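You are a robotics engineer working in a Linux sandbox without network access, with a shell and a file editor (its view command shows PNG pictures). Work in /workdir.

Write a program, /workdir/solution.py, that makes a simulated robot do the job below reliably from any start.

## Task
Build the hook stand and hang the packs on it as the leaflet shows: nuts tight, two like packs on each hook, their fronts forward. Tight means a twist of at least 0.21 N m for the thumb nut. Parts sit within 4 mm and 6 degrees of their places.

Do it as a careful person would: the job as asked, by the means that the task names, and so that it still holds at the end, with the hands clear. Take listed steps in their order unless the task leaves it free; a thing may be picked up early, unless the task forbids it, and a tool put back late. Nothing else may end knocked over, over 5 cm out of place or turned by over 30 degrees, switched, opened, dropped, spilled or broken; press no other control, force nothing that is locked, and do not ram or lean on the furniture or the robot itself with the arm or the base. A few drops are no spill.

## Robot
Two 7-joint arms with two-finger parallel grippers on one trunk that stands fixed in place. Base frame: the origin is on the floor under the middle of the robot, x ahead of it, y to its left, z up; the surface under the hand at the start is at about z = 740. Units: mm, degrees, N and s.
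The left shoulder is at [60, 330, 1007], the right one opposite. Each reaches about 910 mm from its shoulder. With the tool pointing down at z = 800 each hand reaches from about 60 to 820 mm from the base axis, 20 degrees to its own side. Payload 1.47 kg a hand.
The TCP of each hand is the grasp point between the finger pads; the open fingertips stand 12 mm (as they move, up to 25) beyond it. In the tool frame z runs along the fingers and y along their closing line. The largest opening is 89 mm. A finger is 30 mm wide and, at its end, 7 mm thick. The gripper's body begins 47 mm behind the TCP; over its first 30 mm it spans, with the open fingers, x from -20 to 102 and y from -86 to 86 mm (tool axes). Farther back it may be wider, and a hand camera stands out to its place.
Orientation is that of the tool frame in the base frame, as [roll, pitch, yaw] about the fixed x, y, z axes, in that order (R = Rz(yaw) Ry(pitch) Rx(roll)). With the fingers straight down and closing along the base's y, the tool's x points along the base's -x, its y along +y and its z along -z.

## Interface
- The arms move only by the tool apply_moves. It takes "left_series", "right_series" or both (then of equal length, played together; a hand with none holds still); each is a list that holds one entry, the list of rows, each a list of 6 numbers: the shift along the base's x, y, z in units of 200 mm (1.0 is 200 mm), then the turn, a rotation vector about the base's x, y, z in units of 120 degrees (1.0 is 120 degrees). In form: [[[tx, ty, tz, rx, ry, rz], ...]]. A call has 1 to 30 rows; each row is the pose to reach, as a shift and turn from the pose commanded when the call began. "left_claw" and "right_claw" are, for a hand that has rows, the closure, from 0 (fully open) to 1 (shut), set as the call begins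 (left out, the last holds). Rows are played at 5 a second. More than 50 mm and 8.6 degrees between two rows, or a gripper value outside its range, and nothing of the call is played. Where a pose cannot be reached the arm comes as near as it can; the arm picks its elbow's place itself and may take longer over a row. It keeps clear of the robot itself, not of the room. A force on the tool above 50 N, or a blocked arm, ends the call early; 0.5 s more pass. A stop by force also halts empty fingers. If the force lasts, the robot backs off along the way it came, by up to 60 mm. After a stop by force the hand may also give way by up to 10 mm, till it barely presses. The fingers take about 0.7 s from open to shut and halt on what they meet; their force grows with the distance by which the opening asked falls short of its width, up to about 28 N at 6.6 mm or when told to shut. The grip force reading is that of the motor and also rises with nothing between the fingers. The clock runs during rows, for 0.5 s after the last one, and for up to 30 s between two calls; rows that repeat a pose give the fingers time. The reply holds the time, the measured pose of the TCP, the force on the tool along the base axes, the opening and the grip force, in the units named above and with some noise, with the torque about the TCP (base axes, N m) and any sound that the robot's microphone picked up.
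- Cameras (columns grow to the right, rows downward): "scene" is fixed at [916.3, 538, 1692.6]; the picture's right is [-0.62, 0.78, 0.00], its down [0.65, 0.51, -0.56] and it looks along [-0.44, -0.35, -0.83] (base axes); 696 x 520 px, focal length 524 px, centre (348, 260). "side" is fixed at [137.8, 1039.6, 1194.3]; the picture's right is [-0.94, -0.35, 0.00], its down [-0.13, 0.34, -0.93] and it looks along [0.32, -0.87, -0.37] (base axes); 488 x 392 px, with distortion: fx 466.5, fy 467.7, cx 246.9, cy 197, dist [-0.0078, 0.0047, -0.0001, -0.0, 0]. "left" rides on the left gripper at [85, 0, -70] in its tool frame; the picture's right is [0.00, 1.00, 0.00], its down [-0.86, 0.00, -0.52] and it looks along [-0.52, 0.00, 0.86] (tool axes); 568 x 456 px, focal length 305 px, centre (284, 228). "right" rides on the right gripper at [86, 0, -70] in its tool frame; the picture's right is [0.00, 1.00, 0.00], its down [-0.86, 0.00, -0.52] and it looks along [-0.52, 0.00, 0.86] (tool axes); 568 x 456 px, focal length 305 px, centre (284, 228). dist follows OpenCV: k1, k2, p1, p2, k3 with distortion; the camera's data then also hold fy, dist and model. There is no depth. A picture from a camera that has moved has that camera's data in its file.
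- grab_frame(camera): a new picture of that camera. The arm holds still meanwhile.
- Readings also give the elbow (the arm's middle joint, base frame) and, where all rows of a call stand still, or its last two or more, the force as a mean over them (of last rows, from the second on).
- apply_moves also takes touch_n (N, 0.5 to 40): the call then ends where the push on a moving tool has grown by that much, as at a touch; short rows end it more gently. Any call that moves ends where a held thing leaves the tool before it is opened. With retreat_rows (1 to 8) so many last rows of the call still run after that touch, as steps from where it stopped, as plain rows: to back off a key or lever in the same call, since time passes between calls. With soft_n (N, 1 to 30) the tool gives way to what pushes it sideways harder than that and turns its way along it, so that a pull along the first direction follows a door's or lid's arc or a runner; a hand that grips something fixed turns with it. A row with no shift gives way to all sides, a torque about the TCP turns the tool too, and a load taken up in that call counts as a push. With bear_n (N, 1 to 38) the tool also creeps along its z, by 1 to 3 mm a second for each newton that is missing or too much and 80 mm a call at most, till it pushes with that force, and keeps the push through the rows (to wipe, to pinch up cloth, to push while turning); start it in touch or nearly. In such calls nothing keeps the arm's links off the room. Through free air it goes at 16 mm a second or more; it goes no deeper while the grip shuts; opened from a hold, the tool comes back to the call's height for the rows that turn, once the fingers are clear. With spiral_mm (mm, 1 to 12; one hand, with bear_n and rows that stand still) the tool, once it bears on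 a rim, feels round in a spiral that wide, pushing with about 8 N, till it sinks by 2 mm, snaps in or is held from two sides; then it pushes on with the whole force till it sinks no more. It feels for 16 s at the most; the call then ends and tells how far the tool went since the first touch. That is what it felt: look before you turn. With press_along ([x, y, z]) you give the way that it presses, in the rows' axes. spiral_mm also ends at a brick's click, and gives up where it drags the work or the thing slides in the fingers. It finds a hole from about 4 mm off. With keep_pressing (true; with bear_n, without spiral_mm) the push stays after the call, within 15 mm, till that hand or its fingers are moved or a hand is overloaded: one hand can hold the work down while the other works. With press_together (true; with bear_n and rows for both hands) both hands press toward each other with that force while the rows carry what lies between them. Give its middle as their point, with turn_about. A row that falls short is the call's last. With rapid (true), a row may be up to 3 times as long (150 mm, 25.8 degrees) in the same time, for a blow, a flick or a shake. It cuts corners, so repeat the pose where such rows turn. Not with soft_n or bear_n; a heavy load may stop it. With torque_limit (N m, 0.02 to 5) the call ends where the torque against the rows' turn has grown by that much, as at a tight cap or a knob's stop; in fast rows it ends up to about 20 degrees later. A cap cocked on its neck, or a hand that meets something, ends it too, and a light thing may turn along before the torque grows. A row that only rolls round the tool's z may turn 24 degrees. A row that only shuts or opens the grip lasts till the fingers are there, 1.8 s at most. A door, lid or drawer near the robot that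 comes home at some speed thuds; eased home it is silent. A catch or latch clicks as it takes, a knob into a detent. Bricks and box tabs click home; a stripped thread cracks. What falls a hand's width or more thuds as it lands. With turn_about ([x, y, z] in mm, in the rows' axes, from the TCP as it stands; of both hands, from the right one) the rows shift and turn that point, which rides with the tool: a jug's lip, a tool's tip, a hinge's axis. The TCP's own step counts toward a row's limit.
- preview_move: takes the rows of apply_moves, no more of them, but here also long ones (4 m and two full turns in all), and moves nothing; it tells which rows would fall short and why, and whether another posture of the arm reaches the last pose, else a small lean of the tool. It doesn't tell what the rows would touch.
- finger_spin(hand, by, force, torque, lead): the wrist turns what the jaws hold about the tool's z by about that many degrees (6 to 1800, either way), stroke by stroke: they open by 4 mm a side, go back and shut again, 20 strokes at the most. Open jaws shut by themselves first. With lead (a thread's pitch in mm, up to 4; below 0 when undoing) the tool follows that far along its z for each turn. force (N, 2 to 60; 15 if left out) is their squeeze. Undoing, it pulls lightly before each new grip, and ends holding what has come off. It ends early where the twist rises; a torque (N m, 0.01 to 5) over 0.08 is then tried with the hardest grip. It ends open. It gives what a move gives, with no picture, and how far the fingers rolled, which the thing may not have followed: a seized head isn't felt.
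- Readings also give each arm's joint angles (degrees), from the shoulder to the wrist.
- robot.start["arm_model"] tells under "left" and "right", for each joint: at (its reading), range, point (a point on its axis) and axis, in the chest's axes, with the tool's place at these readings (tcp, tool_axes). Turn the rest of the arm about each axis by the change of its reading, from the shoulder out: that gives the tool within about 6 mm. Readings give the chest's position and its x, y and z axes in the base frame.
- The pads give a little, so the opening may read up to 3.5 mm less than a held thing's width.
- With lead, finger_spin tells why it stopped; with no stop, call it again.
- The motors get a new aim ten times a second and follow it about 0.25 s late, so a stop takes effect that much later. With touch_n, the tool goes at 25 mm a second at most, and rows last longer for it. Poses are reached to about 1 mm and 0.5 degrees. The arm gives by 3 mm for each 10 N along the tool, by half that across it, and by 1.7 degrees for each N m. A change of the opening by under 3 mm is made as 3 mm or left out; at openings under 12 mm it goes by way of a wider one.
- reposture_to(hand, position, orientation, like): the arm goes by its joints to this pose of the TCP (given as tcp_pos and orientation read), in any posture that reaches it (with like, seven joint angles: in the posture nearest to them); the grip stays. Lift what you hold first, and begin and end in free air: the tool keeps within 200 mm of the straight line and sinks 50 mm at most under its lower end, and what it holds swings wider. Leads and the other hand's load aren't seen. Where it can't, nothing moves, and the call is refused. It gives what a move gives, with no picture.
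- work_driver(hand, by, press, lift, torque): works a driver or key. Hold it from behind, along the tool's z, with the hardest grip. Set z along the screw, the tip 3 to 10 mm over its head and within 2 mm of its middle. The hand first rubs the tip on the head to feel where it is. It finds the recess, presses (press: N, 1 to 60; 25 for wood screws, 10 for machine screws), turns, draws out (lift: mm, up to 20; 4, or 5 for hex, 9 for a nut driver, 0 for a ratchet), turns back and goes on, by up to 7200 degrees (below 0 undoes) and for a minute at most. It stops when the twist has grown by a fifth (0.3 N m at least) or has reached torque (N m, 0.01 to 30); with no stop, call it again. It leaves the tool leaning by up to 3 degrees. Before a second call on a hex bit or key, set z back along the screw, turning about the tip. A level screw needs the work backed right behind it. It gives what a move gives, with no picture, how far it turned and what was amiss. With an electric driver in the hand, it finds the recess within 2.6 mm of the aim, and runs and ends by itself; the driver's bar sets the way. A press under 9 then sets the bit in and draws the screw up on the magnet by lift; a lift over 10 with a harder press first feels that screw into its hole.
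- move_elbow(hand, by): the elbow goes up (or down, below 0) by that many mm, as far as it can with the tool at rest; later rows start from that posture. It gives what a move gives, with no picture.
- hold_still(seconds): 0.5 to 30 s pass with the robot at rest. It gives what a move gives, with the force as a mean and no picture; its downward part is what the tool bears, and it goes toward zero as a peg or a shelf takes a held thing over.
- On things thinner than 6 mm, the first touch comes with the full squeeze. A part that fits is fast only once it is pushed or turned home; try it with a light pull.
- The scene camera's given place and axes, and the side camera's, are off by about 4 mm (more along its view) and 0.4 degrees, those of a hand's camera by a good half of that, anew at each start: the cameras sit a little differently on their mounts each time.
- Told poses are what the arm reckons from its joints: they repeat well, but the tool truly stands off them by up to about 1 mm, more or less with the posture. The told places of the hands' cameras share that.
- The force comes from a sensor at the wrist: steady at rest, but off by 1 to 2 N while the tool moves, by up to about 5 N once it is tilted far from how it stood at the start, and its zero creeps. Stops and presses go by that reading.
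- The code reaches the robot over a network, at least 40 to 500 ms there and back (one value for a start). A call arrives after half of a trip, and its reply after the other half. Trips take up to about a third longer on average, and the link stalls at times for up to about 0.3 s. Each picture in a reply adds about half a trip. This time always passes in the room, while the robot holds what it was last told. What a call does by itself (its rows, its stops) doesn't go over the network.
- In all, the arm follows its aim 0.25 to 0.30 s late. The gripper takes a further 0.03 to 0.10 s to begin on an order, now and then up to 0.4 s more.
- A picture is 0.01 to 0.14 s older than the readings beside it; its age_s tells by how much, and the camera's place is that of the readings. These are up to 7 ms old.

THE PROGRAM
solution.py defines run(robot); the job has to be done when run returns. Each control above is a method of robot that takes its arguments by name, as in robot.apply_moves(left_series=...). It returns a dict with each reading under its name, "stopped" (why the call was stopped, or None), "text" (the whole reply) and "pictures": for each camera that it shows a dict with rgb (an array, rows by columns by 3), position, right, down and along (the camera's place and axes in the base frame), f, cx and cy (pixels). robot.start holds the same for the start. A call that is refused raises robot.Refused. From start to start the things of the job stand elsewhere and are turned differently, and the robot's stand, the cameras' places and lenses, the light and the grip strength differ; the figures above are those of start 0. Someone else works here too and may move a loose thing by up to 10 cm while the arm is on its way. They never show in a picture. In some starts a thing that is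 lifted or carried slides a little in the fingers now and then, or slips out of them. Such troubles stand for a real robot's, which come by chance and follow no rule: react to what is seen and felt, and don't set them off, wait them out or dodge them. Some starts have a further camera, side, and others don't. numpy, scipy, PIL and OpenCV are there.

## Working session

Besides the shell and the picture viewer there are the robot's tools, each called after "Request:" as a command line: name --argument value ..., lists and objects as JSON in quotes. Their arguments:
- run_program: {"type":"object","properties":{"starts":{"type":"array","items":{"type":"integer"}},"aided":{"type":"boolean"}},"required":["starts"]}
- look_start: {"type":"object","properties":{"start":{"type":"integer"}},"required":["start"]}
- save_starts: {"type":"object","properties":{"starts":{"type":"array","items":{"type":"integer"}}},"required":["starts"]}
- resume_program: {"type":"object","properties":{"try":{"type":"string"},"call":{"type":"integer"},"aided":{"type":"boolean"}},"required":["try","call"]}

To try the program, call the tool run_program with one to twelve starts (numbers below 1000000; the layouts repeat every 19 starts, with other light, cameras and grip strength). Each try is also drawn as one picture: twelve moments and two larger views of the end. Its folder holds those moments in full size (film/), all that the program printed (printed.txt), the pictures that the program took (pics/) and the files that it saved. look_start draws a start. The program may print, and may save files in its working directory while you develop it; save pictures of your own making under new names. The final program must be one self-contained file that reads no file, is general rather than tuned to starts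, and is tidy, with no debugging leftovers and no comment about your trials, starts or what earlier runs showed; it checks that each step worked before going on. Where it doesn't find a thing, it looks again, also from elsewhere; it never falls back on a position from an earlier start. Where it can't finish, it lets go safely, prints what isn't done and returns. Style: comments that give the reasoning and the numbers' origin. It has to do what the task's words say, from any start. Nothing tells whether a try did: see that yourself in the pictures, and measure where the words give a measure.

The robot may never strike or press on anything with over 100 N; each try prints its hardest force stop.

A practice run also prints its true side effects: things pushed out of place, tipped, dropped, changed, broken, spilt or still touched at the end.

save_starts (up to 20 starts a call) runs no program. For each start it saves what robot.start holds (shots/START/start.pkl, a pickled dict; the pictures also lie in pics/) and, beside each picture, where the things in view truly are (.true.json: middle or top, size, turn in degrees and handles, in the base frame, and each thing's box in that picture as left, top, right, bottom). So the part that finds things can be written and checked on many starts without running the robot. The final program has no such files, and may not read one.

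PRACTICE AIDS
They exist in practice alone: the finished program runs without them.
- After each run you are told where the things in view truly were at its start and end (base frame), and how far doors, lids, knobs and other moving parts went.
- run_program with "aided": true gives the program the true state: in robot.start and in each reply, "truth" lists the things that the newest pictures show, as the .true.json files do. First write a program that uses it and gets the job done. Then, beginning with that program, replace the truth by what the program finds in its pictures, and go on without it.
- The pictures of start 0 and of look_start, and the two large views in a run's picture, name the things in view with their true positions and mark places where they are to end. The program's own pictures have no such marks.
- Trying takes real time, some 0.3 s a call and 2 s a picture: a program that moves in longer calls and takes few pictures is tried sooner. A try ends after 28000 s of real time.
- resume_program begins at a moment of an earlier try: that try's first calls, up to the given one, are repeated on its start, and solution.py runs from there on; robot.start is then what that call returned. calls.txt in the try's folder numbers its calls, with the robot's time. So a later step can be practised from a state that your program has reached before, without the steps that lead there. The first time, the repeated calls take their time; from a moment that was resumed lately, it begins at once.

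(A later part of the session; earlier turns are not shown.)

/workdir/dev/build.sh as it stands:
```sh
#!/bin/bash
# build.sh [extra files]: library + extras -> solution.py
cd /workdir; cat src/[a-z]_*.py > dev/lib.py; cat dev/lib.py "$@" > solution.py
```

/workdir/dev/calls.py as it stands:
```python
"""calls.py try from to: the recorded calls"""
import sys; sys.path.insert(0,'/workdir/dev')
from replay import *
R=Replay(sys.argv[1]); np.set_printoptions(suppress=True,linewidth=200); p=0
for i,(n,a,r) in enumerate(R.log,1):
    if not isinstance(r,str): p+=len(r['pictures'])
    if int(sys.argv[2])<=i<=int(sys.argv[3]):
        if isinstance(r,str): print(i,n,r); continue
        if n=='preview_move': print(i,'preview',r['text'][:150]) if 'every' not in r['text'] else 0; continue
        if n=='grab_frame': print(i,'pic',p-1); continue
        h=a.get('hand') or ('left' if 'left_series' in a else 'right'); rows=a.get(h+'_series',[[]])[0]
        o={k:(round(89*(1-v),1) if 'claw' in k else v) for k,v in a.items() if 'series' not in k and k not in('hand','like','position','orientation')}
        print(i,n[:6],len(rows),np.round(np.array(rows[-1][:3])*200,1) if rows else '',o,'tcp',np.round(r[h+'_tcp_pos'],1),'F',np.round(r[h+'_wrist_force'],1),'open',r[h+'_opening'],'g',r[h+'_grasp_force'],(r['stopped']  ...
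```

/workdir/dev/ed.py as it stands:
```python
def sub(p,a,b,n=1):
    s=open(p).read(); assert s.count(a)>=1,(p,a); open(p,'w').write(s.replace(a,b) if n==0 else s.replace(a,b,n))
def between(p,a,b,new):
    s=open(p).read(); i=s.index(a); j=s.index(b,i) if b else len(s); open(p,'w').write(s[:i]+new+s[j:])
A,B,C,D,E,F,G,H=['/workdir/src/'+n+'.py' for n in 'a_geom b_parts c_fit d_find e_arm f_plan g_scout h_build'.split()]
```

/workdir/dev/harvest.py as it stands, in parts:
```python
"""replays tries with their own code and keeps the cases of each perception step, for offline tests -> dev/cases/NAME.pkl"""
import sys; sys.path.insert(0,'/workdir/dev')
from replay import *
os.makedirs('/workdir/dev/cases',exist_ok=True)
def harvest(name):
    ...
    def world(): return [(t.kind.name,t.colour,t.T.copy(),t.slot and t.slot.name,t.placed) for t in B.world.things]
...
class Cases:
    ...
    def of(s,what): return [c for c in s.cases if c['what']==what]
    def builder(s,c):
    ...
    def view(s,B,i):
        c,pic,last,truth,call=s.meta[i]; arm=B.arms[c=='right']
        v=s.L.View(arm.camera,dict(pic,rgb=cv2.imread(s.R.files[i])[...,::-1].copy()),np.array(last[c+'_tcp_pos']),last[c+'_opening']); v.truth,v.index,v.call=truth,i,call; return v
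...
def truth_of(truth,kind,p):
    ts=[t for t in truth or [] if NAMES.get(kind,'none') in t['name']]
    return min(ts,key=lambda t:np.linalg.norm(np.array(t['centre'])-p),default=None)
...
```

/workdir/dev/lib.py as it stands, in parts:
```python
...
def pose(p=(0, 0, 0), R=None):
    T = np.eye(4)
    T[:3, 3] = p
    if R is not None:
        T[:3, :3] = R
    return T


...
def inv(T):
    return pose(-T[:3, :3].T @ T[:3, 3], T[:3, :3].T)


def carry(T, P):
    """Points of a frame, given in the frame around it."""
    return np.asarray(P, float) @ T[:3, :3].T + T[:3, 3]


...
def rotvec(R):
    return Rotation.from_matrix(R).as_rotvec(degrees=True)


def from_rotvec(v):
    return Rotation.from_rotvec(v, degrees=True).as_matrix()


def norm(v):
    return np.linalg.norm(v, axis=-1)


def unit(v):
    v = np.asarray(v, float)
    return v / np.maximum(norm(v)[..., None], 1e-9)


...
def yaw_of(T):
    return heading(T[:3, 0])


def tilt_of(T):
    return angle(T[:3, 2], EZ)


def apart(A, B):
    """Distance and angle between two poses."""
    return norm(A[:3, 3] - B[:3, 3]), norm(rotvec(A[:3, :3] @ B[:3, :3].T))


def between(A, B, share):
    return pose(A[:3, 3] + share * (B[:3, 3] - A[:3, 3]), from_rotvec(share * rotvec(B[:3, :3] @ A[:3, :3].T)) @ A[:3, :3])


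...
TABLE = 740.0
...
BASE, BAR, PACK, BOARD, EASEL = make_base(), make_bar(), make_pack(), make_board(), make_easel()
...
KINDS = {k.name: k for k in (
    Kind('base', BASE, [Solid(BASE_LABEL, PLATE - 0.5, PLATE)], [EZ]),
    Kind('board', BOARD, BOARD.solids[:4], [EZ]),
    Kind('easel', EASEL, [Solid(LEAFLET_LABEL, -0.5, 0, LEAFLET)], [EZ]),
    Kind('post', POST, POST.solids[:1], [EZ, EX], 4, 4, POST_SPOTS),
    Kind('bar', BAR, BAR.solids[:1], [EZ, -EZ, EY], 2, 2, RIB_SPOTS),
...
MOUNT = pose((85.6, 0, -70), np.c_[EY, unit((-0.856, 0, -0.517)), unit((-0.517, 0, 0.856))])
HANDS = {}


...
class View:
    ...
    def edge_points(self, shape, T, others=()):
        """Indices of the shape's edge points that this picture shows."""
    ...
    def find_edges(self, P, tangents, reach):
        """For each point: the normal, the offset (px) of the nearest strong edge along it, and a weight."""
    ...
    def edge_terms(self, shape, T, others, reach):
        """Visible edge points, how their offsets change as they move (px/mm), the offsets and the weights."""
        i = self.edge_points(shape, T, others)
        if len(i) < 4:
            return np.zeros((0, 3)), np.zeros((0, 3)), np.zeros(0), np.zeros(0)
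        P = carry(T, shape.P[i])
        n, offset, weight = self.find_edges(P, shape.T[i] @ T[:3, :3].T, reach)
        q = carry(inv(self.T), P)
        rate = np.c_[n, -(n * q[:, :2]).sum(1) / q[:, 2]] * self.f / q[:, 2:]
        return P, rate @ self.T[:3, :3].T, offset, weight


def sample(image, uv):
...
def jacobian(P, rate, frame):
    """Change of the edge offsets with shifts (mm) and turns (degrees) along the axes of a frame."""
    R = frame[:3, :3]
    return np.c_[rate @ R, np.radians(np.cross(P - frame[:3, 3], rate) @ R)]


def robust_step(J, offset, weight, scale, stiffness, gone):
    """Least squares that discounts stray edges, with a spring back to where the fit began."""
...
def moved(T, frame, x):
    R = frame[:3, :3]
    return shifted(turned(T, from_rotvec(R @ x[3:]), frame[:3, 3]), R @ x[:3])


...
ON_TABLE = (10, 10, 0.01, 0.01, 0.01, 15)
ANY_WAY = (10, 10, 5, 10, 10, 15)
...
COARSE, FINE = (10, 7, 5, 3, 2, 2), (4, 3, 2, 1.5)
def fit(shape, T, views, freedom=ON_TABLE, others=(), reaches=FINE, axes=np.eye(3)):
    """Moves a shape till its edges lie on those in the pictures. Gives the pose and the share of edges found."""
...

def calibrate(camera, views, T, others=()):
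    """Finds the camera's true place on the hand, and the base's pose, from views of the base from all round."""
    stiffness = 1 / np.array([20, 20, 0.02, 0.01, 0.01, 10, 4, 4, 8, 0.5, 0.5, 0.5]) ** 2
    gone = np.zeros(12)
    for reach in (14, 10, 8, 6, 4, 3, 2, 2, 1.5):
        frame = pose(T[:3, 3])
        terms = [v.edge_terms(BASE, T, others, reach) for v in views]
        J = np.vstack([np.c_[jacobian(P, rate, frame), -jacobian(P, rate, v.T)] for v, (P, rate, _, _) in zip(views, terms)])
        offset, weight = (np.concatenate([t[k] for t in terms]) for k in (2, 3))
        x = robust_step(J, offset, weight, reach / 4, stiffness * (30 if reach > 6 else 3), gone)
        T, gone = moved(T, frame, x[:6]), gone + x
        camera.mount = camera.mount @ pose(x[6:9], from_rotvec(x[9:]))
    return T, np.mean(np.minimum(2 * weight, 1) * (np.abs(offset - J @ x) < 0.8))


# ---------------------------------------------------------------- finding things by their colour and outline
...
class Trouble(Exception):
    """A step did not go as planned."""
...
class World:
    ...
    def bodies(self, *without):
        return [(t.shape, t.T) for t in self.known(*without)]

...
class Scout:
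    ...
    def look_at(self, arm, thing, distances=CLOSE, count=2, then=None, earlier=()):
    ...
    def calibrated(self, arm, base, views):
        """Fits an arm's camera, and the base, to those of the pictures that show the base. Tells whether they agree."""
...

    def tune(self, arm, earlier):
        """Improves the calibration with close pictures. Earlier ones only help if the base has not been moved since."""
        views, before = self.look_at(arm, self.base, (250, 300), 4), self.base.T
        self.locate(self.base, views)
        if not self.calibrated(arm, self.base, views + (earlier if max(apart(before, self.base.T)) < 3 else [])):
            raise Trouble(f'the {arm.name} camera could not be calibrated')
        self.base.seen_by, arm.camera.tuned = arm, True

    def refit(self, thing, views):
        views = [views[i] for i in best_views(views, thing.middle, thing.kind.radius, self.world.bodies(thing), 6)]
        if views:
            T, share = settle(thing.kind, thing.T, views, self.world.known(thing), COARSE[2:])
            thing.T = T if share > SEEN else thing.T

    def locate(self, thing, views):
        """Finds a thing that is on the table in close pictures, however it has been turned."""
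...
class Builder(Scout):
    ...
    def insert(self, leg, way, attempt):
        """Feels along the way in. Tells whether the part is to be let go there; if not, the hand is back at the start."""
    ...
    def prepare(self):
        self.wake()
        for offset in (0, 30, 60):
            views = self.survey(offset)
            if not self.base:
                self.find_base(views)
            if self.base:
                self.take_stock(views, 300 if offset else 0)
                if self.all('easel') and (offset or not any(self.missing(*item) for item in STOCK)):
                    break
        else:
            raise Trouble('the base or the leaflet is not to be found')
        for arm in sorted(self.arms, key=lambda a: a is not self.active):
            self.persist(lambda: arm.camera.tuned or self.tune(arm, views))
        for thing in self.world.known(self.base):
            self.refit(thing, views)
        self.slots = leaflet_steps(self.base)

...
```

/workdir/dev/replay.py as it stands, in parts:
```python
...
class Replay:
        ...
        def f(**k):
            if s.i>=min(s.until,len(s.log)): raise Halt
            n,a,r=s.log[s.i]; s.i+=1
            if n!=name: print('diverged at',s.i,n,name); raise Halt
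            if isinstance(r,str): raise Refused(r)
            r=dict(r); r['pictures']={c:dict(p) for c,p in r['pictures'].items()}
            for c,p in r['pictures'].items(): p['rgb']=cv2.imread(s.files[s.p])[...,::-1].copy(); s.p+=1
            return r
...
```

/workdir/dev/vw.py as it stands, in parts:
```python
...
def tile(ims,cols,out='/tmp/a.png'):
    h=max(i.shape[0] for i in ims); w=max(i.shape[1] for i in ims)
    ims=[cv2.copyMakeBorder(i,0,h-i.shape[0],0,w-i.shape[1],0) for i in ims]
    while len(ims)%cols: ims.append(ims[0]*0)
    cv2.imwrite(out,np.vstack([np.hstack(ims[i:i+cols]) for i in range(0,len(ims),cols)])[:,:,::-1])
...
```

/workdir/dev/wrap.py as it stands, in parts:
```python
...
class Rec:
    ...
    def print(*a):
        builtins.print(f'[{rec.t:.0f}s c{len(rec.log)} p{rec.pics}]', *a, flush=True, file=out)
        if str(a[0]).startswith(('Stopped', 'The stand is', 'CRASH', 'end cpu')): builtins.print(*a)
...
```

```bash
cd /workdir && python - <<'EOF'
import sys; sys.path.insert(0,'dev')
from ed import *
sub(C,'''        """Visible edge points, how their offsets change as they move (px/mm), the offsets and the weights."""
        i = self.edge_points(shape, T, others)
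        if len(i) < 4:
            return np.zeros((0, 3)), np.zeros((0, 3)), np.zeros(0), np.zeros(0)
        P = carry(T, shape.P[i])
        n, offset, weight = self.find_edges(P, shape.T[i] @ T[:3, :3].T, reach)
''','''        i = self.edge_points(shape, T, others)
        return self.terms(shape.P[i], shape.T[i], T, reach)

    def terms(self, P, tangents, T, reach):
        """Edge points of the frame T, how their offsets change as they move (px/mm), the offsets and the weights."""
        if len(P) < 4:
            return np.zeros((0, 3)), np.zeros((0, 3)), np.zeros(0), np.zeros(0)
        P = carry(T, P)
        n, offset, weight = self.find_edges(P, tangents @ T[:3, :3].T, reach)
''')
between(C,'def calibrate(',None,'''def calibrate(camera, views, T, others=()):
    """Finds the camera's true place on the hand, and the base's pose, from views of the base between the open fingers."""
    stiffness = 1 / np.array([20, 20, 0.02, 0.01, 0.01, 10, 4, 4, 8, 0.5, 0.5, 0.5]) ** 2
    gone = np.zeros(12)
    for reach in (14, 10, 8, 6, 4, 3, 2, 2, 1.5):
        frame = pose(T[:3, 3])
        terms = [(v, 1, *v.edge_terms(BASE, T, others, reach)) for v in views]
        terms += [(v, 0, *v.terms(PAD_POINTS, PAD_TANGENTS, v.tool, reach)) for v in views]
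        J = np.vstack([np.c_[of_base * jacobian(P, rate, frame), -jacobian(P, rate, v.T)] for v, of_base, P, rate, _, _ in terms])
        offset, weight = (np.concatenate([t[k] for t in terms]) for k in (4, 5))
        x = robust_step(J, offset, weight, reach / 4, stiffness * (30 if reach > 6 else 3), gone)
        T, gone = moved(T, frame, x[:6]), gone + x
        camera.mount = camera.mount @ pose(x[6:9], from_rotvec(x[9:]))
    return T, np.mean((np.minimum(2 * weight, 1) * (np.abs(offset - J @ x) < 0.8))[J[:, :6].any(1)])
''')
sub(B,'''HANDS = {}
''','''# The open fingers' outline as their own camera sees it: each pad's end and far edge, and the finger's back.
PAD_EDGES = [np.linspace(a, b, 8) * (1, side, 1) for side in (1, -1) for a, b in (
    ((-11, 44.4, 10.5), (11, 44.4, 10.5)), ((-14.2, 44.4, 7), (-14.2, 44.4, -18)), ((15, 52, 9), (15, 52, 0)))]
PAD_POINTS, PAD_TANGENTS = np.vstack(PAD_EDGES), np.vstack([unit(np.gradient(P, axis=0)) for P in PAD_EDGES])
HANDS = {}
''')
EOF
bash dev/build.sh; cat > dev/t_calib.py <<'EOF'
import sys,time; sys.path.insert(0,'/workdir/dev')
from harvest import *
import lib as L
from lib import *
np.set_printoptions(suppress=True,linewidth=200,precision=2)
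for name in sys.argv[1:] or sorted(f[:-4] for f in os.listdir('/workdir/dev/cases')):
    C=Cases(name,L); c=C.of('choose')[0]; B=C.builder(c); loc=[x for x in C.of('locate') if x['world'][x['thing']][0]=='base'][:2]
    n=loc[0]['views'][0]; sv=[C.view(B,i) for i in range(n)]; T0=B.base.T; others=B.world.bodies(B.base)
    for l in loc:
        cl=[C.view(B,i) for i in l['views']]; cam=cl[0].camera; old=cam.mount.copy(); out=[]
        vs=[v for v in sv if v.camera is cam and len(v.edge_points(BASE,T0,others))>80]
        cam.mount=MOUNT.copy()
        for views in (vs,vs+cl):
            T,share=calibrate(cam,views,T0,()) if views is vs else calibrate(cam,views,T,others)
            off=np.concatenate([v.terms(PAD_POINTS,PAD_TANGENTS,v.tool,9)[2] for v in views]); M=inv(old)@cam.mount
            out.append(f'{len(views)} share {share:.2f} pad {np.median(abs(off)):.2f} d {M[:3,3]} {rotvec(M[:3,:3])}')
        tr=truth_of(cl[0].truth,'base',T[:3,3])
        print(name,'lr'[cam is B.arms[1].camera],*out,'base',(T[:2,3]-tr['centre'][:2]) if tr else '',flush=True)
EOF
python dev/t_calib.py
```

```text
013_start0 r 8 share 0.81 pad 0.16 d [ 0.13  0.09 -0.17] [ 0.   -0.05  0.03] 12 share 0.83 pad 0.15 d [-0.   -0.01 -0.02] [-0.    0.    0.01] base [0.46 0.24]
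013_start0 l 8 share 0.87 pad 0.12 d [-0.    0.02  0.13] [-0.    0.   -0.01] 12 share 0.85 pad 0.11 d [0.03 0.   0.13] [ 0.   -0.01  0.  ] base [ 0.87 -0.06]
013_start1 r 8 share 0.85 pad 0.13 d [-0.    0.16 -0.26] [ 0.03  0.01 -0.04] 12 share 0.82 pad 0.12 d [ 0.09  0.07 -0.22] [ 0.01 -0.02 -0.01] base [-0.96  1.4 ]
013_start1 l 7 share 0.81 pad 0.33 d [ 0.86  0.36 -0.11] [ 0.04 -0.12  0.01] 11 share 0.73 pad 0.28 d [0.78 0.23 0.05] [ 0.03 -0.1  -0.03] base [-0.18  1.1 ]
013_start12 r 7 share 0.80 pad 0.16 d [ 0.25 -0.27 -0.35] [-0.03 -0.03 -0.04] 11 share 0.82 pad 0.20 d [ 0.23 -0.26 -0.31] [-0.04 -0.02 -0.03] base [ 0.38 -0.  ]
013_start12 l 7 share 0.75 pad 0.41 d [ 0.12  0.6  -0.63] [ 0.06 -0.05  0.01] 11 share 0.75 pad 0.50 d [-0.06  0.15 -0.11] [ 0.02 -0.    0.01] base [1.39 0.69]
013_start14 r 8 share 0.81 pad 0.17 d [-0.18 -0.21  0.07] [-0.02  0.02  0.01] 12 share 0.86 pad 0.16 d [-0.16 -0.12  0.  ] [-0.02  0.02  0.01] base [ 0.03 -0.21]
013_start14 l 8 share 0.80 pad 0.18 d [-0.17 -0.27  0.09] [-0.04  0.01  0.  ] 12 share 0.80 pad 0.18 d [-0.19 -0.19  0.1 ] [-0.03  0.03  0.01] base [ 0.18 -0.19]
013_start5 r 8 share 0.84 pad 0.18 d [-0.4  -0.21  0.09] [-0.    0.07 -0.04] 12 share 0.84 pad 0.18 d [-0.26 -0.2   0.1 ] [-0.03  0.04  0.01] base [-0.07 -0.57]
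013_start5 l 8 share 0.72 pad 0.38 d [ 0.15 -0.44  0.22] [-0.04 -0.02  0.02] 12 share 0.73 pad 0.44 d [ 0.1  -0.32  0.17] [-0.05 -0.02 -0.  ] base [-0.07 -0.56]
013_start6 r 8 share 0.84 pad 0.15 d [-0.12  0.21 -0.06] [0.03 0.   0.01] 12 share 0.87 pad 0.16 d [-0.16  0.17 -0.02] [0.02 0.02 0.  ] base [-0.32  0.1 ]
013_start6 l 7 share 0.81 pad 0.19 d [ 0.14  0.19 -0.05] [ 0.01  0.01 -0.01] 11 share 0.82 pad 0.16 d [ 0.19  0.08 -0.04] [ 0.01 -0.03 -0.01] base [-0.08 -0.34]
013_start8 r 8 share 0.82 pad 0.14 d [ 0.06  0.45 -0.04] [ 0.06 -0.01 -0.01] 12 share 0.83 pad 0.13 d [ 0.04  0.34 -0.01] [ 0.05 -0.   -0.01] base [0.41 0.27]
013_start8 l 8 share 0.82 pad 0.14 d [-0.29  0.33 -0.15] [0.05 0.04 0.02] 12 share 0.82 pad 0.12 d [-0.28  0.24 -0.06] [0.04 0.04 0.01] base [ 0.13 -0.44]
013_start9 r 8 share 0.86 pad 0.22 d [-0.34 -0.14  0.32] [-0.01  0.02  0.02] 12 share 0.84 pad 0.25 d [-0.37 -0.05  0.21] [-0.    0.05  0.02] base [-0.06 -0.58]
013_start9 l 7 share 0.75 pad 0.13 d [ 0.24 -0.77 -0.32] [-0.08 -0.06  0.02] 11 share 0.72 pad 0.14 d [ 0.17 -0.68 -0.31] [-0.08 -0.01  0.01] base [-0.74 -0.93]
016_start1 r 8 share 0.86 pad 0.19 d [-0.3  -0.56 -0.39] [-0.05  0.08 -0.07] 12 share 0.83 pad 0.23 d [-0.02 -0.52 -0.39] [-0.08 -0.    0.02] base [-0.84  1.5 ]
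016_start1 l 7 share 0.82 pad 0.32 d [-0.37 -0.17  0.2 ] [0.   0.04 0.02] 11 share 0.75 pad 0.30 d [-0.34 -0.09  0.28] [-0.01  0.04  0.02] base [-0.17  0.92]
016_start10 r 9 share 0.81 pad 0.34 d [ 0.04 -0.26  0.18] [-0.02 -0.01 -0.01] 13 share 0.80 pad 0.35 d [ 0.02 -0.18  0.18] [-0.02 -0.   -0.  ] base [ 0.42 -0.23]
016_start10 l 7 share 0.87 pad 0.17 d [-0.17  0.57 -0.27] [ 0.07  0.04 -0.03] 11 share 0.83 pad 0.18 d [-0.08  0.46 -0.13] [0.06 0.01 0.01] base [-0.16  0.35]
016_start11 r 8 share 0.81 pad 0.19 d [-0.2  -0.44  0.08] [-0.04  0.06 -0.02] 12 share 0.82 pad 0.25 d [-0.05 -0.37  0.08] [-0.05  0.01  0.01] base [-0.94  0.94]
016_start11 l 8 share 0.86 pad 0.13 d [ 0.39  0.16 -0.19] [ 0.02 -0.05  0.02] 12 share 0.83 pad 0.14 d [ 0.37  0.09 -0.08] [ 0.01 -0.05 -0.  ] base [0.26 0.13]
016_start13 r 8 share 0.86 pad 0.17 d [-0.27  0.31  0.07] [0.05 0.01 0.03] 12 share 0.87 pad 0.13 d [-0.34  0.28  0.16] [0.04 0.05 0.01] base [ 0.22 -0.47]
016_start13 l 7 share 0.81 pad 0.15 d [ 0.54 -0.09 -0.1 ] [-0.01 -0.08  0.04] 11 share 0.82 pad 0.16 d [ 0.39 -0.08 -0.08] [-0.01 -0.05 -0.03] base [ 0.17 -0.44]
016_start15 r 8 share 0.81 pad 0.14 d [ 0.32  0.03 -0.01] [ 0.01 -0.04 -0.01] 12 share 0.85 pad 0.14 d [ 0.27  0.01 -0.01] [ 0.   -0.04 -0.02] base [0.19 0.12]
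016_start15 l 7 share 0.81 pad 0.26 d [ 0.18 -0.09 -0.29] [-0.02 -0.02  0.03] 11 share 0.82 pad 0.25 d [ 0.11 -0.1  -0.17] [-0.02 -0.01 -0.01] base [-0.75  0.04]
016_start16 r 8 share 0.87 pad 0.15 d [-0.68 -0.29 -0.33] [-0.03  0.1  -0.  ] 12 share 0.84 pad 0.17 d [-0.54 -0.3  -0.26] [-0.05  0.07  0.05] base [-0.73  0.66]
016_start16 l 7 share 0.87 pad 0.12 d [ 0.79  0.39 -0.21] [ 0.04 -0.08 -0.04] 11 share 0.81 pad 0.14 d [ 0.86  0.32 -0.16] [ 0.04 -0.11 -0.04] base [ 0.47 -0.68]
016_start17 r 8 share 0.71 pad 0.32 d [-0.34 -0.93  0.38] [-0.1   0.06  0.  ] 12 share 0.76 pad 0.45 d [-0.24 -0.69  0.18] [-0.11  0.04  0.03] base [-1.55 -0.56]
016_start17 l 7 share 0.80 pad 0.12 d [0.26 0.41 0.09] [ 0.04 -0.03  0.02] 11 share 0.81 pad 0.17 d [0.2  0.26 0.03] [ 0.03 -0.02 -0.01] base [-0.45 -0.05]
016_start18 r 7 share 0.78 pad 0.32 d [-0.22  0.14  0.07] [ 0.03  0.05 -0.03] 11 share 0.79 pad 0.27 d [-0.12  0.05  0.08] [0.01 0.01 0.01] base [0.03 0.04]
016_start18 l 7 share 0.85 pad 0.15 d [ 0.38 -0.06  0.12] [ 0.   -0.03 -0.01] 11 share 0.85 pad 0.15 d [ 0.4  -0.04  0.11] [-0.   -0.06 -0.04] base [-0.39 -0.43]
016_start2 r 8 share 0.88 pad 0.32 d [-0.04  0.24 -0.49] [0.02 0.01 0.01] 12 share 0.86 pad 0.43 d [-0.02  0.1  -0.28] [0.01 0.   0.  ] base [-0.05 -0.37]
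016_start2 l 7 share 0.85 pad 0.13 d [-0.05 -0.3   0.25] [-0.03 -0.    0.01] 11 share 0.83 pad 0.15 d [-0.08 -0.19  0.14] [-0.02  0.01  0.  ] base [-0.96  0.46]
016_start4 r 7 share 0.86 pad 0.16 d [-0.21 -0.06 -0.  ] [0.   0.02 0.  ] 11 share 0.87 pad 0.13 d [-0.2  -0.09 -0.01] [-0.01  0.03  0.01] base [-0.16  0.96]
016_start4 l 7 share 0.87 pad 0.14 d [-0.54  0.45  0.01] [0.05 0.07 0.  ] 11 share 0.83 pad 0.14 d [-0.48  0.34  0.1 ] [0.05 0.06 0.04] base [-0.    0.54]
018_start11 r 8 share 0.81 pad 0.18 d [-0.29 -0.31  0.01] [-0.02  0.08 -0.04] 12 share 0.83 pad 0.21 d [-0.1  -0.3   0.01] [-0.04  0.01  0.01] base [-0.96  0.92]
018_start11 l 8 share 0.87 pad 0.12 d [ 0.25  0.08 -0.05] [ 0.02 -0.03  0.  ] 12 share 0.83 pad 0.12 d [ 0.24  0.02 -0.  ] [ 0.   -0.03 -0.  ] base [ 0.29 -0.1 ]
018_start22 r 8 share 0.83 pad 0.22 d [0.04 0.13 0.02] [ 0.02  0.01 -0.01] 12 share 0.86 pad 0.17 d [0.07 0.03 0.16] [ 0.01 -0.   -0.  ] base [ 0.   -0.38]
018_start22 l 8 share 0.77 pad 0.40 d [ 0.18 -0.24  0.05] [-0.02 -0.02  0.  ] 12 share 0.75 pad 0.39 d [ 0.21 -0.25  0.05] [-0.04 -0.03 -0.01] base [ 0.19 -0.5 ]
018_start26 r 8 share 0.84 pad 0.26 d [ 0.52 -0.11  0.46] [-0.02 -0.1   0.01] 12 share 0.84 pad 0.33 d [0.35 0.04 0.18] [ 0.01 -0.05 -0.03] base [ 1.1  -0.05]
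018_start26 l 7 share 0.86 pad 0.11 d [-0.14  0.71 -0.48] [ 0.07  0.05 -0.03] 11 share 0.83 pad 0.25 d [-0.01  0.46 -0.23] [ 0.06  0.   -0.  ] base [ 0.63 -0.53]
018_start55 r 8 share 0.80 pad 0.18 d [-0.27  0.08  0.11] [0.01 0.02 0.01] 12 share 0.85 pad 0.15 d [-0.3   0.04  0.1 ] [0.01 0.04 0.01] base [ 0.29 -0.7 ]
018_start55 l 7 share 0.78 pad 0.14 d [ 0.36 -0.03  0.07] [-0.03 -0.04 -0.08] 11 share 0.79 pad 0.12 d [0.41 0.03 0.04] [ 0.   -0.06 -0.02] base [ 0.71 -0.5 ]
021_start11 r 8 share 0.80 pad 0.17 d [-0.17 -0.38  0.01] [-0.04  0.04 -0.02] 12 share 0.82 pad 0.22 d [-0.06 -0.34  0.01] [-0.05  0.01  0.01] base [-1.01  0.91]
021_start11 l 8 share 0.86 pad 0.14 d [0.07 0.02 0.01] [ 0.01 -0.01  0.  ] 12 share 0.85 pad 0.12 d [ 0.07 -0.04  0.04] [-0.01 -0.01 -0.  ] base [ 0.26 -0.06]
021_start57 r 8 share 0.77 pad 0.20 d [ 0.1  -0.97 -0.06] [-0.12 -0.06  0.04] 12 share 0.74 pad 0.25 d [ 0.02 -0.87 -0.03] [-0.12 -0.02  0.04] base [0.16 1.19]
021_start57 l 8 share 0.85 pad 0.24 d [-0.08 -0.1  -0.06] [-0.   -0.02  0.04] 12 share 0.83 pad 0.16 d [-0.2  -0.07  0.04] [-0.01  0.03  0.  ] base [0.34 0.58]
021_start58 r 8 share 0.88 pad 0.19 d [-0.06  0.01  0.  ] [ 0.01  0.01 -0.  ] 12 share 0.89 pad 0.19 d [-0.06 -0.01 -0.02] [-0.    0.01  0.  ] base [-0.15  0.37]
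021_start58 l 7 share 0.87 pad 0.15 d [-0.05 -0.88  0.36] [-0.09 -0.06  0.1 ] 11 share 0.80 pad 0.26 d [-0.34 -0.69  0.13] [-0.1   0.05  0.01] base [-0.88  0.51]
021_start71 l 14 share 0.76 pad 0.28 d [ 0.29 -0.62 -0.08] [-0.05 -0.08  0.06] 18 share 0.73 pad 0.32 d [ 0.07 -0.57 -0.02] [-0.08  0.    0.  ] base [ 0.01 -1.45]
021_start71 r 15 share 0.81 pad 0.17 d [-0.83  0.3   0.01] [ 0.04  0.15 -0.04] 19 share 0.81 pad 0.12 d [-0.72  0.25  0.11] [ 0.03  0.1  -0.  ] base [ 0.01 -1.3 ]
021_start81 r 8 share 0.81 pad 0.14 d [-0.25  0.25 -0.07] [0.03 0.04 0.01] 12 share 0.83 pad 0.13 d [-0.23  0.19 -0.  ] [0.03 0.03 0.02] base [-0.08 -0.51]
021_start81 l 8 share 0.74 pad 0.37 d [-0.26 -0.06 -0.  ] [-0.01  0.04 -0.  ] 12 share 0.76 pad 0.32 d [-0.17 -0.19  0.06] [-0.03  0.02  0.01] base [0.82 0.11]
022_start102 r 8 share 0.87 pad 0.20 d [ 0.24  0.12 -0.06] [ 0.01 -0.05  0.02] 12 share 0.89 pad 0.20 d [ 0.13  0.1  -0.01] [ 0.02 -0.02 -0.01] base [ 0.78 -0.21]
022_start102 l 7 share 0.87 pad 0.15 d [-0.08  0.24 -0.05] [ 0.02  0.04 -0.03] 11 share 0.85 pad 0.14 d [0.03 0.16 0.03] [ 0.02 -0.01 -0.  ] base [0.35 0.39]
022_start105 r 8 share 0.83 pad 0.21 d [-0.34 -0.61 -0.57] [-0.09  0.05  0.01] 12 share 0.80 pad 0.28 d [-0.29 -0.61 -0.48] [-0.1   0.04  0.01] base [0.51 1.25]
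022_start105 l 7 share 0.86 pad 0.16 d [-0.11  0.16 -0.08] [0.02 0.   0.02] 11 share 0.85 pad 0.11 d [-0.15  0.14  0.04] [0.02 0.02 0.01] base [0.24 0.87]
022_start107 r 8 share 0.82 pad 0.21 d [ 0.24  0.05 -0.21] [-0.01 -0.07  0.03] 12 share 0.84 pad 0.28 d [ 0.07  0.06 -0.14] [ 0.01 -0.01 -0.02] base [0.67 0.1 ]
022_start107 l 7 share 0.81 pad 0.21 d [ 3.28 -1.61  0.27] [-0.13 -0.45  0.27] 11 share 0.62 pad 2.55 d [ 1.27  0.47 -0.24] [ 0.06 -0.1  -0.09] base [ 0.38 -0.7 ]
022_start109 r 8 share 0.81 pad 0.16 d [ 0.18  0.17 -0.17] [ 0.02 -0.05 -0.  ] 12 share 0.86 pad 0.13 d [ 0.09  0.12 -0.07] [ 0.02 -0.01 -0.01] base [ 0.34 -0.17]
022_start109 l 8 share 0.86 pad 0.19 d [-0.24  0.6  -0.28] [0.07 0.01 0.04] 12 share 0.84 pad 0.24 d [-0.28  0.39 -0.2 ] [0.06 0.04 0.01] base [ 0.3  -0.46]
```

```bash
cd /workdir && cat > /tmp/t.py <<'EOF'
import sys,time; sys.path.insert(0,'/workdir/dev')
from harvest import *
import lib as L
from lib import *
np.set_printoptions(suppress=True,linewidth=200,precision=2)
name='022_start107'
C=Cases(name,L); c=C.of('choose')[0]; B=C.builder(c); loc=[x for x in C.of('locate') if x['world'][x['thing']][0]=='base'][:2]
n=loc[0]['views'][0]; sv=[C.view(B,i) for i in range(n)]; T0=B.base.T; others=B.world.bodies(B.base)
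l=loc[1]
cl=[C.view(B,i) for i in l['views']]; cam=cl[0].camera
vs=[v for v in sv if v.camera is cam and len(v.edge_points(BASE,T0,others))>80]
cam.mount=MOUNT.copy(); T,share=calibrate(cam,vs,T0,())
print(T[:3,3],yaw_of(T))
for v in vs+cl:
    S,sh=fit(BASE,T,[v],ANY_WAY,others,COARSE); r=C.meta[v.index][2]
    print(v.index,v.call,(S[:3,3]-T[:3,3]),rotvec(S[:3,:3]@T[:3,:3].T),round(sh,2),'tcp',v.tool[:3,3],'q',r['left_joint angles'], np.array(r['left_orientation']), apart(v.tool,pose(v.tool[:3,3],Rotation.from_euler('xyz',r['left_orientation'],degrees=True).as_matrix()))[1].round(2), [ (t['centre'],t.get('turn')) for t in v.truth if 'base' in t['name']])
EOF
python /tmp/t.py; python dev/calls.py 022_start107 76 100
```

```text
[693.98 -68.2  740.  ] 109.45101078962072
0 7 [ 0.06 -0.93 -1.3 ] [-0.49  0.52 -0.15] 0.7 tcp [ 329.8  169.5 1050.4] q [1.6, -35.5, 21.9, 132.3, 12.3, 81.4, -162.3] [179.7   0.1 180. ] 0.08 [([696.0, -66.0, 759.0], None)]
1 10 [-0.23  0.34  0.64] [-0.2   0.29  0.06] 0.94 tcp [ 560.8  170.7 1050. ] q [-5.2, 10.0, 25.2, 92.2, -4.0, 78.8, -149.7] [-179.7   -0.1 -170.3] 0.15 [([696.0, -66.0, 759.0], None)]
4 19 [-0.6  -2.03  0.42] [-0.84 -0.16 -0.2 ] 0.59 tcp [ 669.7  370.5 1049.3] q [-11.2, 29.4, 11.5, 64.1, -5.7, 86.8, -0.6] [180.   -0.2   0.2] 0.13 [([696.0, -66.0, 759.0], None)]
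6 25 [-0.32  1.24 -0.54] [-0.6   2.06  0.06] 0.79 tcp [ 400.2  469.7 1050.5] q [-37.1, -22.2, 12.1, 124.5, 4.8, 77.3, 62.8] [-180.     0.2   89.7] 0.06 [([696.0, -66.0, 759.0], None)]
7 28 [-0.16 -1.69 -0.88] [-0.42  0.11 -0.  ] 0.87 tcp [ 679.9  370.3 1049.7] q [-16.0, 34.1, 21.3, 58.0, -11.8, 90.1, 92.0] [-179.7   -0.1   90.1] 0.16 [([696.0, -66.0, 759.0], None)]
8 31 [ 0.19 -0.29 -0.27] [-0.57  0.72 -0.04] 0.87 tcp [ 619.2   99.5 1050. ] q [3.2, 30.1, 29.7, 66.0, -14.5, 87.4, 120.2] [-180.    -0.1   90.1] 0.09 [([696.0, -66.0, 759.0], None)]
9 34 [ 0.66  0.47 -1.02] [-0.14  0.24  0.08] 0.86 tcp [ 399.9  100.8 1049.7] q [-0.9, -15.9, 30.6, 117.3, 8.0, 76.6, 117.1] [179.9  -0.2  90.2] 0.09 [([696.0, -66.0, 759.0], None)]
24 85 [ 1.29  2.73 -0.88] [-0.01  0.28  0.24] 0.82 tcp [653.2 -49.  867.3] q [44.4, 41.2, -12.4, 81.4, -5.6, 42.1, -140.1] [179.7  20.  180. ] 0.11 [([696.0, -66.0, 759.0], None)]
25 89 [ 3.25  2.91 -0.12] [ 0.04 -0.34  0.11] 0.89 tcp [727.8  40.4 866.5] q [36.7, 57.9, -36.7, 57.0, 52.4, 69.7, 98.7] [-179.9   20.   100. ] 0.06 [([696.0, -66.0, 759.0], None)]
26 92 [ 2.67  3.15 -0.34] [-0.03 -0.18  0.22] 0.93 tcp [698.2  30.1 867.7] q [51.3, 50.4, -44.7, 77.1, 56.1, 57.3, 113.7] [-179.9   20.2  120. ] 0.09 [([696.0, -66.0, 759.0], None)]
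27 96 [ 1.29  2.88 -1.49] [-0.05  0.29  0.23] 0.83 tcp [659.3 -79.3 866.7] q [46.5, 51.3, -13.2, 62.7, -8.0, 56.5, -116.9] [-179.9   19.9 -159.8] 0.06 [([696.0, -66.0, 759.0], None)]
76 apply_ 2 [-3.5  2.5 -1.4] {} tcp [675.5   8.8 867. ] F [0.3 0.2 0.1] open 88.7 g 0.1  
77 pic 22
79 apply_ 7 [ 25.4 -58.   23.6] {} tcp [701.  -50.3 890.5] F [-0.2  0.2  0.2] open 88.7 g 0.1  
80 pic 23
82 apply_ 22 [-400.7 -510.5  189.5] {} tcp [ 299.6 -559.6 1080.3] F [ 0.3 -0.2 -0.1] open 88.7 g 0.0  
84 apply_ 24 [ 353.5 -608.9 -213.1] {} tcp [653.2 -49.  867.3] F [ 0.9  0.5 -0.1] open 88.7 g 0.0  
85 pic 24
87 apply_ 23 [42.8 47.2 29.9] {} tcp [696.7  -2.3 897.7] F [-0.1  0.1  0.7] open 88.7 g 0.0  
88 apply_ 19 [ 31.8  41.8 -30.2] {} tcp [727.8  40.4 866.5] F [-0.8  0.   0.8] open 88.7 g 0.0  
89 pic 25
91 apply_ 4 [-29.4 -10.8   0.1] {} tcp [698.2  30.1 867.7] F [-0.6  0.   0.5] open 88.7 g 0.1  
92 pic 26
94 apply_ 23 [-19.5 -60.8  29.8] {} tcp [679.4 -31.9 896.6] F [ 0.   0.  -0.1] open 88.7 g 0.0  
95 apply_ 19 [-20.1 -48.3 -29.9] {} tcp [659.3 -79.3 866.7] F [ 1.1  0.1 -0.3] open 88.7 g 0.0  
96 pic 27
98 apply_ 16 [ 39.4 367.3  37.5] {} tcp [698.1 287.2 904.8] F [0.2 0.4 0.2] open 88.7 g 0.0  
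99 pic 28
```

```bash
cd /workdir && cat > dev/t_calib2.py <<'EOF'
import sys,time; sys.path.insert(0,'/workdir/dev')
from harvest import *
import lib as L
from lib import *
np.set_printoptions(suppress=True,linewidth=200,precision=2)
res={}
for name in sys.argv[1:] or sorted(f[:-4] for f in os.listdir('/workdir/dev/cases')):
    C=Cases(name,L); c=C.of('choose')[0]; B=C.builder(c); loc=[x for x in C.of('locate') if x['world'][x['thing']][0]=='base'][:2]
    n=loc[0]['views'][0]; sv=[C.view(B,i) for i in range(n)]; T0=B.base.T; others=B.world.bodies(B.base)
    for l in loc:
        cl=[C.view(B,i) for i in l['views']]; cam=cl[0].camera; M={'old':cam.mount.copy()}
        vs=[v for v in sv if v.camera is cam and len(v.edge_points(BASE,T0,others))>80]
        cam.mount=MOUNT.copy(); T,_=calibrate(cam,vs,T0,()); M['survey']=cam.mount.copy()
        calibrate(cam,vs+cl,T,others); M['joint']=cam.mount.copy()
        cam.mount=M['survey'].copy(); calibrate(cam,cl,T,others); M['close']=cam.mount.copy()
        E={k:[] for k in M}
        for x in C.of('locate'):
            kind,col,T,slot,_=x['world'][x['thing']]
            if kind!='pack' or 'T' not in x or tilt_of(x['T'])>2 or C.meta[x['views'][0]][0]!=C.meta[l['views'][0]][0]: continue
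            ws=[C.view(B,i) for i in x['views']]; oth=[(KINDS[w[0]].shape,w[2]) for i,w in enumerate(x['world']) if i!=x['thing']]
            tr=truth_of(ws[0].truth,'pack',carry(x['T'],PACK.middle))
            if tr is None: continue
            for k,m in M.items():
                cam.mount=m; S=fit(PACK,x['T'],ws,ON_TABLE,oth)[0]; Z=fit(PACK,x['T'],ws,ANY_WAY,oth)[0]
                a,b=[fit(PACK,x['T'],[w],ON_TABLE,oth)[0][:2,3] for w in ws[:2]]
                E[k].append(np.r_[norm(S[:2,3]-tr['centre'][:2]),norm(a-b),abs(Z[2,3]-TABLE)])
        if len(E['old'])>1:
            for k in M: res.setdefault(k,[]).append(np.mean(E[k],0))
        print(name,'lr'[cam is B.arms[1].camera],len(E['old']),*[f'{k} {np.mean(E[k],0)}' for k in M if E[k]],'close-survey',(inv(M['survey'])@M['close'])[:3,3],flush=True) if not E['old'] or np.ptp([np.mean(E[k],0) for k in M],axis=0).max()>0.4 else 0
for k in res: print(k,len(res[k]),np.mean(res[k],0),np.max(res[k],0))
EOF
python dev/t_calib2.py 2>&1 | grep -v " [lr] 0 "
```

```text
016_start17 r 5 old [1.57 0.58 0.61] survey [1.25 0.78 1.48] joint [1.37 0.53 1.11] close [1.33 0.6  1.01] close-survey [-0.23  0.5  -0.39]
016_start17 l 3 old [0.5  0.27 1.28] survey [0.61 0.58 0.8 ] joint [0.58 0.4  0.99] close [0.56 0.26 1.14] close-survey [-0.   -0.28 -0.12]
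021_start57 r 4 old [1.04 0.48 1.04] survey [1.32 0.65 0.45] joint [1.27 0.54 0.43] close [1.18 0.69 0.47] close-survey [ 0.38 -0.23  0.49]
old 23 [0.88 0.47 0.67] [1.57 0.88 1.63]
survey 23 [0.89 0.47 0.69] [1.55 0.78 1.48]
joint 23 [0.89 0.44 0.67] [1.55 0.7  1.49]
close 23 [0.88 0.43 0.7 ] [1.53 0.69 1.49]
```

```bash
cd /workdir && python - <<'EOF'
import sys; sys.path.insert(0,'dev')
from ed import *
between(G,'    def tune(self','    def refit(','''    def tune(self, arm):
        """Improves the calibration with close pictures; in far ones, the small errors of the joints count for more."""
        views = self.look_at(arm, self.base, (250, 300), 4)
        self.locate(self.base, views)
        if not self.calibrated(arm, self.base, views):
            raise Trouble(f'the {arm.name} camera could not be calibrated')
        self.base.seen_by, arm.camera.tuned = arm, True

''')
sub(H,'self.tune(arm, views))','self.tune(arm))')
sub('dev/t_calib.py','(vs,vs+cl)','(vs,cl)')
EOF
bash dev/build.sh; python dev/t_calib.py | awk '{print $1,$2,$0}' | sed 's/ d \[[^]]*\] \[[^]]*\]//' | cut -d' ' -f3- | sort -k10,10n | (head -8; echo; grep 107)
```

```text
013_start9 l 7 share 0.75 pad 0.13 4 share 0.62 pad 0.24 d [ 0.85 -1.03 -0.13] [-0.36 -0.26  0.32] base [-0.19  0.52]
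016_start1 l 7 share 0.82 pad 0.32 4 share 0.62 pad 0.29 d [-0.43  0.04  0.27] [ 0.01  0.08 -0.01] base [-0.22  0.7 ]
013_start1 l 7 share 0.81 pad 0.33 4 share 0.68 pad 0.13 d [1.39 0.39 0.03] [ 0.11 -0.27  0.27] base [-0.    0.67]
016_start16 l 7 share 0.87 pad 0.12 4 share 0.73 pad 0.21 d [ 1.42  0.34 -0.17] [ 0.08 -0.3   0.14] base [ 0.57 -1.15]
018_start22 l 8 share 0.77 pad 0.40 4 share 0.73 pad 0.27 d [ 0.27 -0.56  0.1 ] [-0.12 -0.05 -0.04] base [ 0.21 -0.41]
013_start12 l 7 share 0.75 pad 0.41 4 share 0.74 pad 0.46 d [-0.24  0.43 -0.13] [ 0.12  0.05 -0.03] base [1.41 0.66]
013_start5 l 8 share 0.72 pad 0.38 4 share 0.74 pad 0.34 d [ 0.2  -0.32  0.12] [-0.06 -0.06 -0.01] base [-0.   -0.69]
013_start1 r 8 share 0.85 pad 0.13 4 share 0.77 pad 0.16 d [ 0.58 -0.14 -0.06] [-0.02 -0.12  0.27] base [-0.88  1.19]
```

```bash
cd /workdir && cat > dev/t_calib3.py <<'EOF'
import sys,time; sys.path.insert(0,'/workdir/dev')
from harvest import *
import lib as L
from lib import *
np.set_printoptions(suppress=True,linewidth=200,precision=2)
def calibrate2(camera, views, T, others=(), own=(0.6,0.1), rot=0.3):
    n=len(views); stiffness = 1 / np.r_[4, 4, 8, rot,rot,rot, 20, 20, 0.02, 0.01, 0.01, 10, np.tile(np.repeat(own,3),n)] ** 2
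    gone = np.zeros(12+6*n); poses=[T]*n
    for reach in (14, 10, 8, 6, 4, 3, 2, 2, 1.5):
        frame = pose(T[:3, 3]); Js=[];O=[];W=[]
        for k,(v,S) in enumerate(zip(views,poses)):
            for b,(P,rate,o,w) in ((1,v.edge_terms(BASE,S,others,reach)),(0,v.terms(PAD_POINTS, PAD_TANGENTS, v.tool, reach))):
                J=np.zeros((len(P),12+6*n)); J[:,:6]=-jacobian(P,rate,v.T)
                if b: J[:,6:12]=jacobian(P,rate,frame); J[:,12+6*k:18+6*k]=jacobian(P,rate,v.tool)
                Js.append(J);O.append(o);W.append(w)
        J,offset,weight=np.vstack(Js),np.concatenate(O),np.concatenate(W)
        x = robust_step(J, offset, weight, reach / 4, stiffness * (30 if reach > 6 else 10), gone)
        T, gone = moved(T, frame, x[6:12]), gone + x
        poses=[moved(moved(S,frame,x[6:12]),v.tool,x[12+6*k:18+6*k]) for k,(v,S) in enumerate(zip(views,poses))]
        camera.mount = camera.mount @ pose(x[:3], from_rotvec(x[3:6]))
    return T, np.mean((np.minimum(2 * weight, 1) * (np.abs(offset - J @ x) < 0.8))[J[:, 6:12].any(1)])
res={}
for name in sys.argv[1:] or sorted(f[:-4] for f in os.listdir('/workdir/dev/cases')):
    C=Cases(name,L); c=C.of('choose')[0]; B=C.builder(c); loc=[x for x in C.of('locate') if x['world'][x['thing']][0]=='base'][:2]
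    n=loc[0]['views'][0]; sv=[C.view(B,i) for i in range(n)]; T0=B.base.T; others=B.world.bodies(B.base)
    for l in loc:
        cl=[C.view(B,i) for i in l['views']]; cam=cl[0].camera; M={'old':cam.mount.copy()}
        vs=[v for v in sv if v.camera is cam and len(v.edge_points(BASE,T0,others))>80]
        cam.mount=MOUNT.copy(); T,_=calibrate(cam,vs,T0,()); M['survey']=cam.mount.copy()
        calibrate(cam,vs+cl,T,others); M['joint']=cam.mount.copy()
        cam.mount=MOUNT.copy(); T,s2=calibrate2(cam,vs,T0,()); M['survey2']=cam.mount.copy()
        calibrate2(cam,vs+cl,T,others); M['joint2']=cam.mount.copy()
        E={k:[] for k in M}
        for x in C.of('locate'):
            kind,col,T,slot,_=x['world'][x['thing']]
            if kind not in('pack','hook','post','bar') or 'T' not in x or tilt_of(x['T'])>2 or C.meta[x['views'][0]][0]!=C.meta[l['views'][0]][0]: continue
            sh=KINDS[kind].shape
            ws=[C.view(B,i) for i in x['views']]; oth=[(KINDS[w[0]].shape,w[2]) for i,w in enumerate(x['world']) if i!=x['thing']]
            for k,m in M.items():
                cam.mount=m; Z=fit(sh,x['T'],ws,(10,10,5,.01,.01,15),oth)[0]
                a,b=[fit(sh,x['T'],[w],ON_TABLE,oth)[0][:2,3] for w in ws[:2]]
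                E[k].append(np.r_[min(norm(a-b),2),min(abs(Z[2,3]-TABLE),3) if kind in('pack','bar') else np.nan])
        for k in M:
            cam.mount=M[k]; off=np.concatenate([v.terms(PAD_POINTS,PAD_TANGENTS,v.tool,9)[2] for v in cl])
            if E[k]: res.setdefault(k,[]).append(np.r_[np.nanmean(E[k],0),np.median(abs(off)),norm(rotvec((inv(MOUNT)@M[k])[:3,:3])),s2])
for k in res: print(k,len(res[k]),np.nanmean(res[k],0),np.nanmax(res[k],0),np.nanmin(res[k],0)[-1])
EOF
python dev/t_calib3.py 2>&1 | grep -v -i "warn\|nanmean"
```

```text
old 52 [0.71 0.54 0.68 0.25 0.83] [2.   3.   4.8  0.62 0.89] 0.7184444665908813
survey 52 [0.74 0.56 0.18 0.24 0.83] [2.   3.   0.37 0.67 0.89] 0.7184444665908813
joint 52 [0.71 0.54 0.26 0.24 0.83] [1.87 3.   3.12 0.61 0.89] 0.7184444665908813
survey2 52 [0.74 0.57 0.16 0.22 0.83] [2.   3.   0.32 0.57 0.89] 0.7184444665908813
joint2 52 [0.72 0.56 0.17 0.23 0.83] [2.   3.   0.33 0.59 0.89] 0.7184444665908813
```

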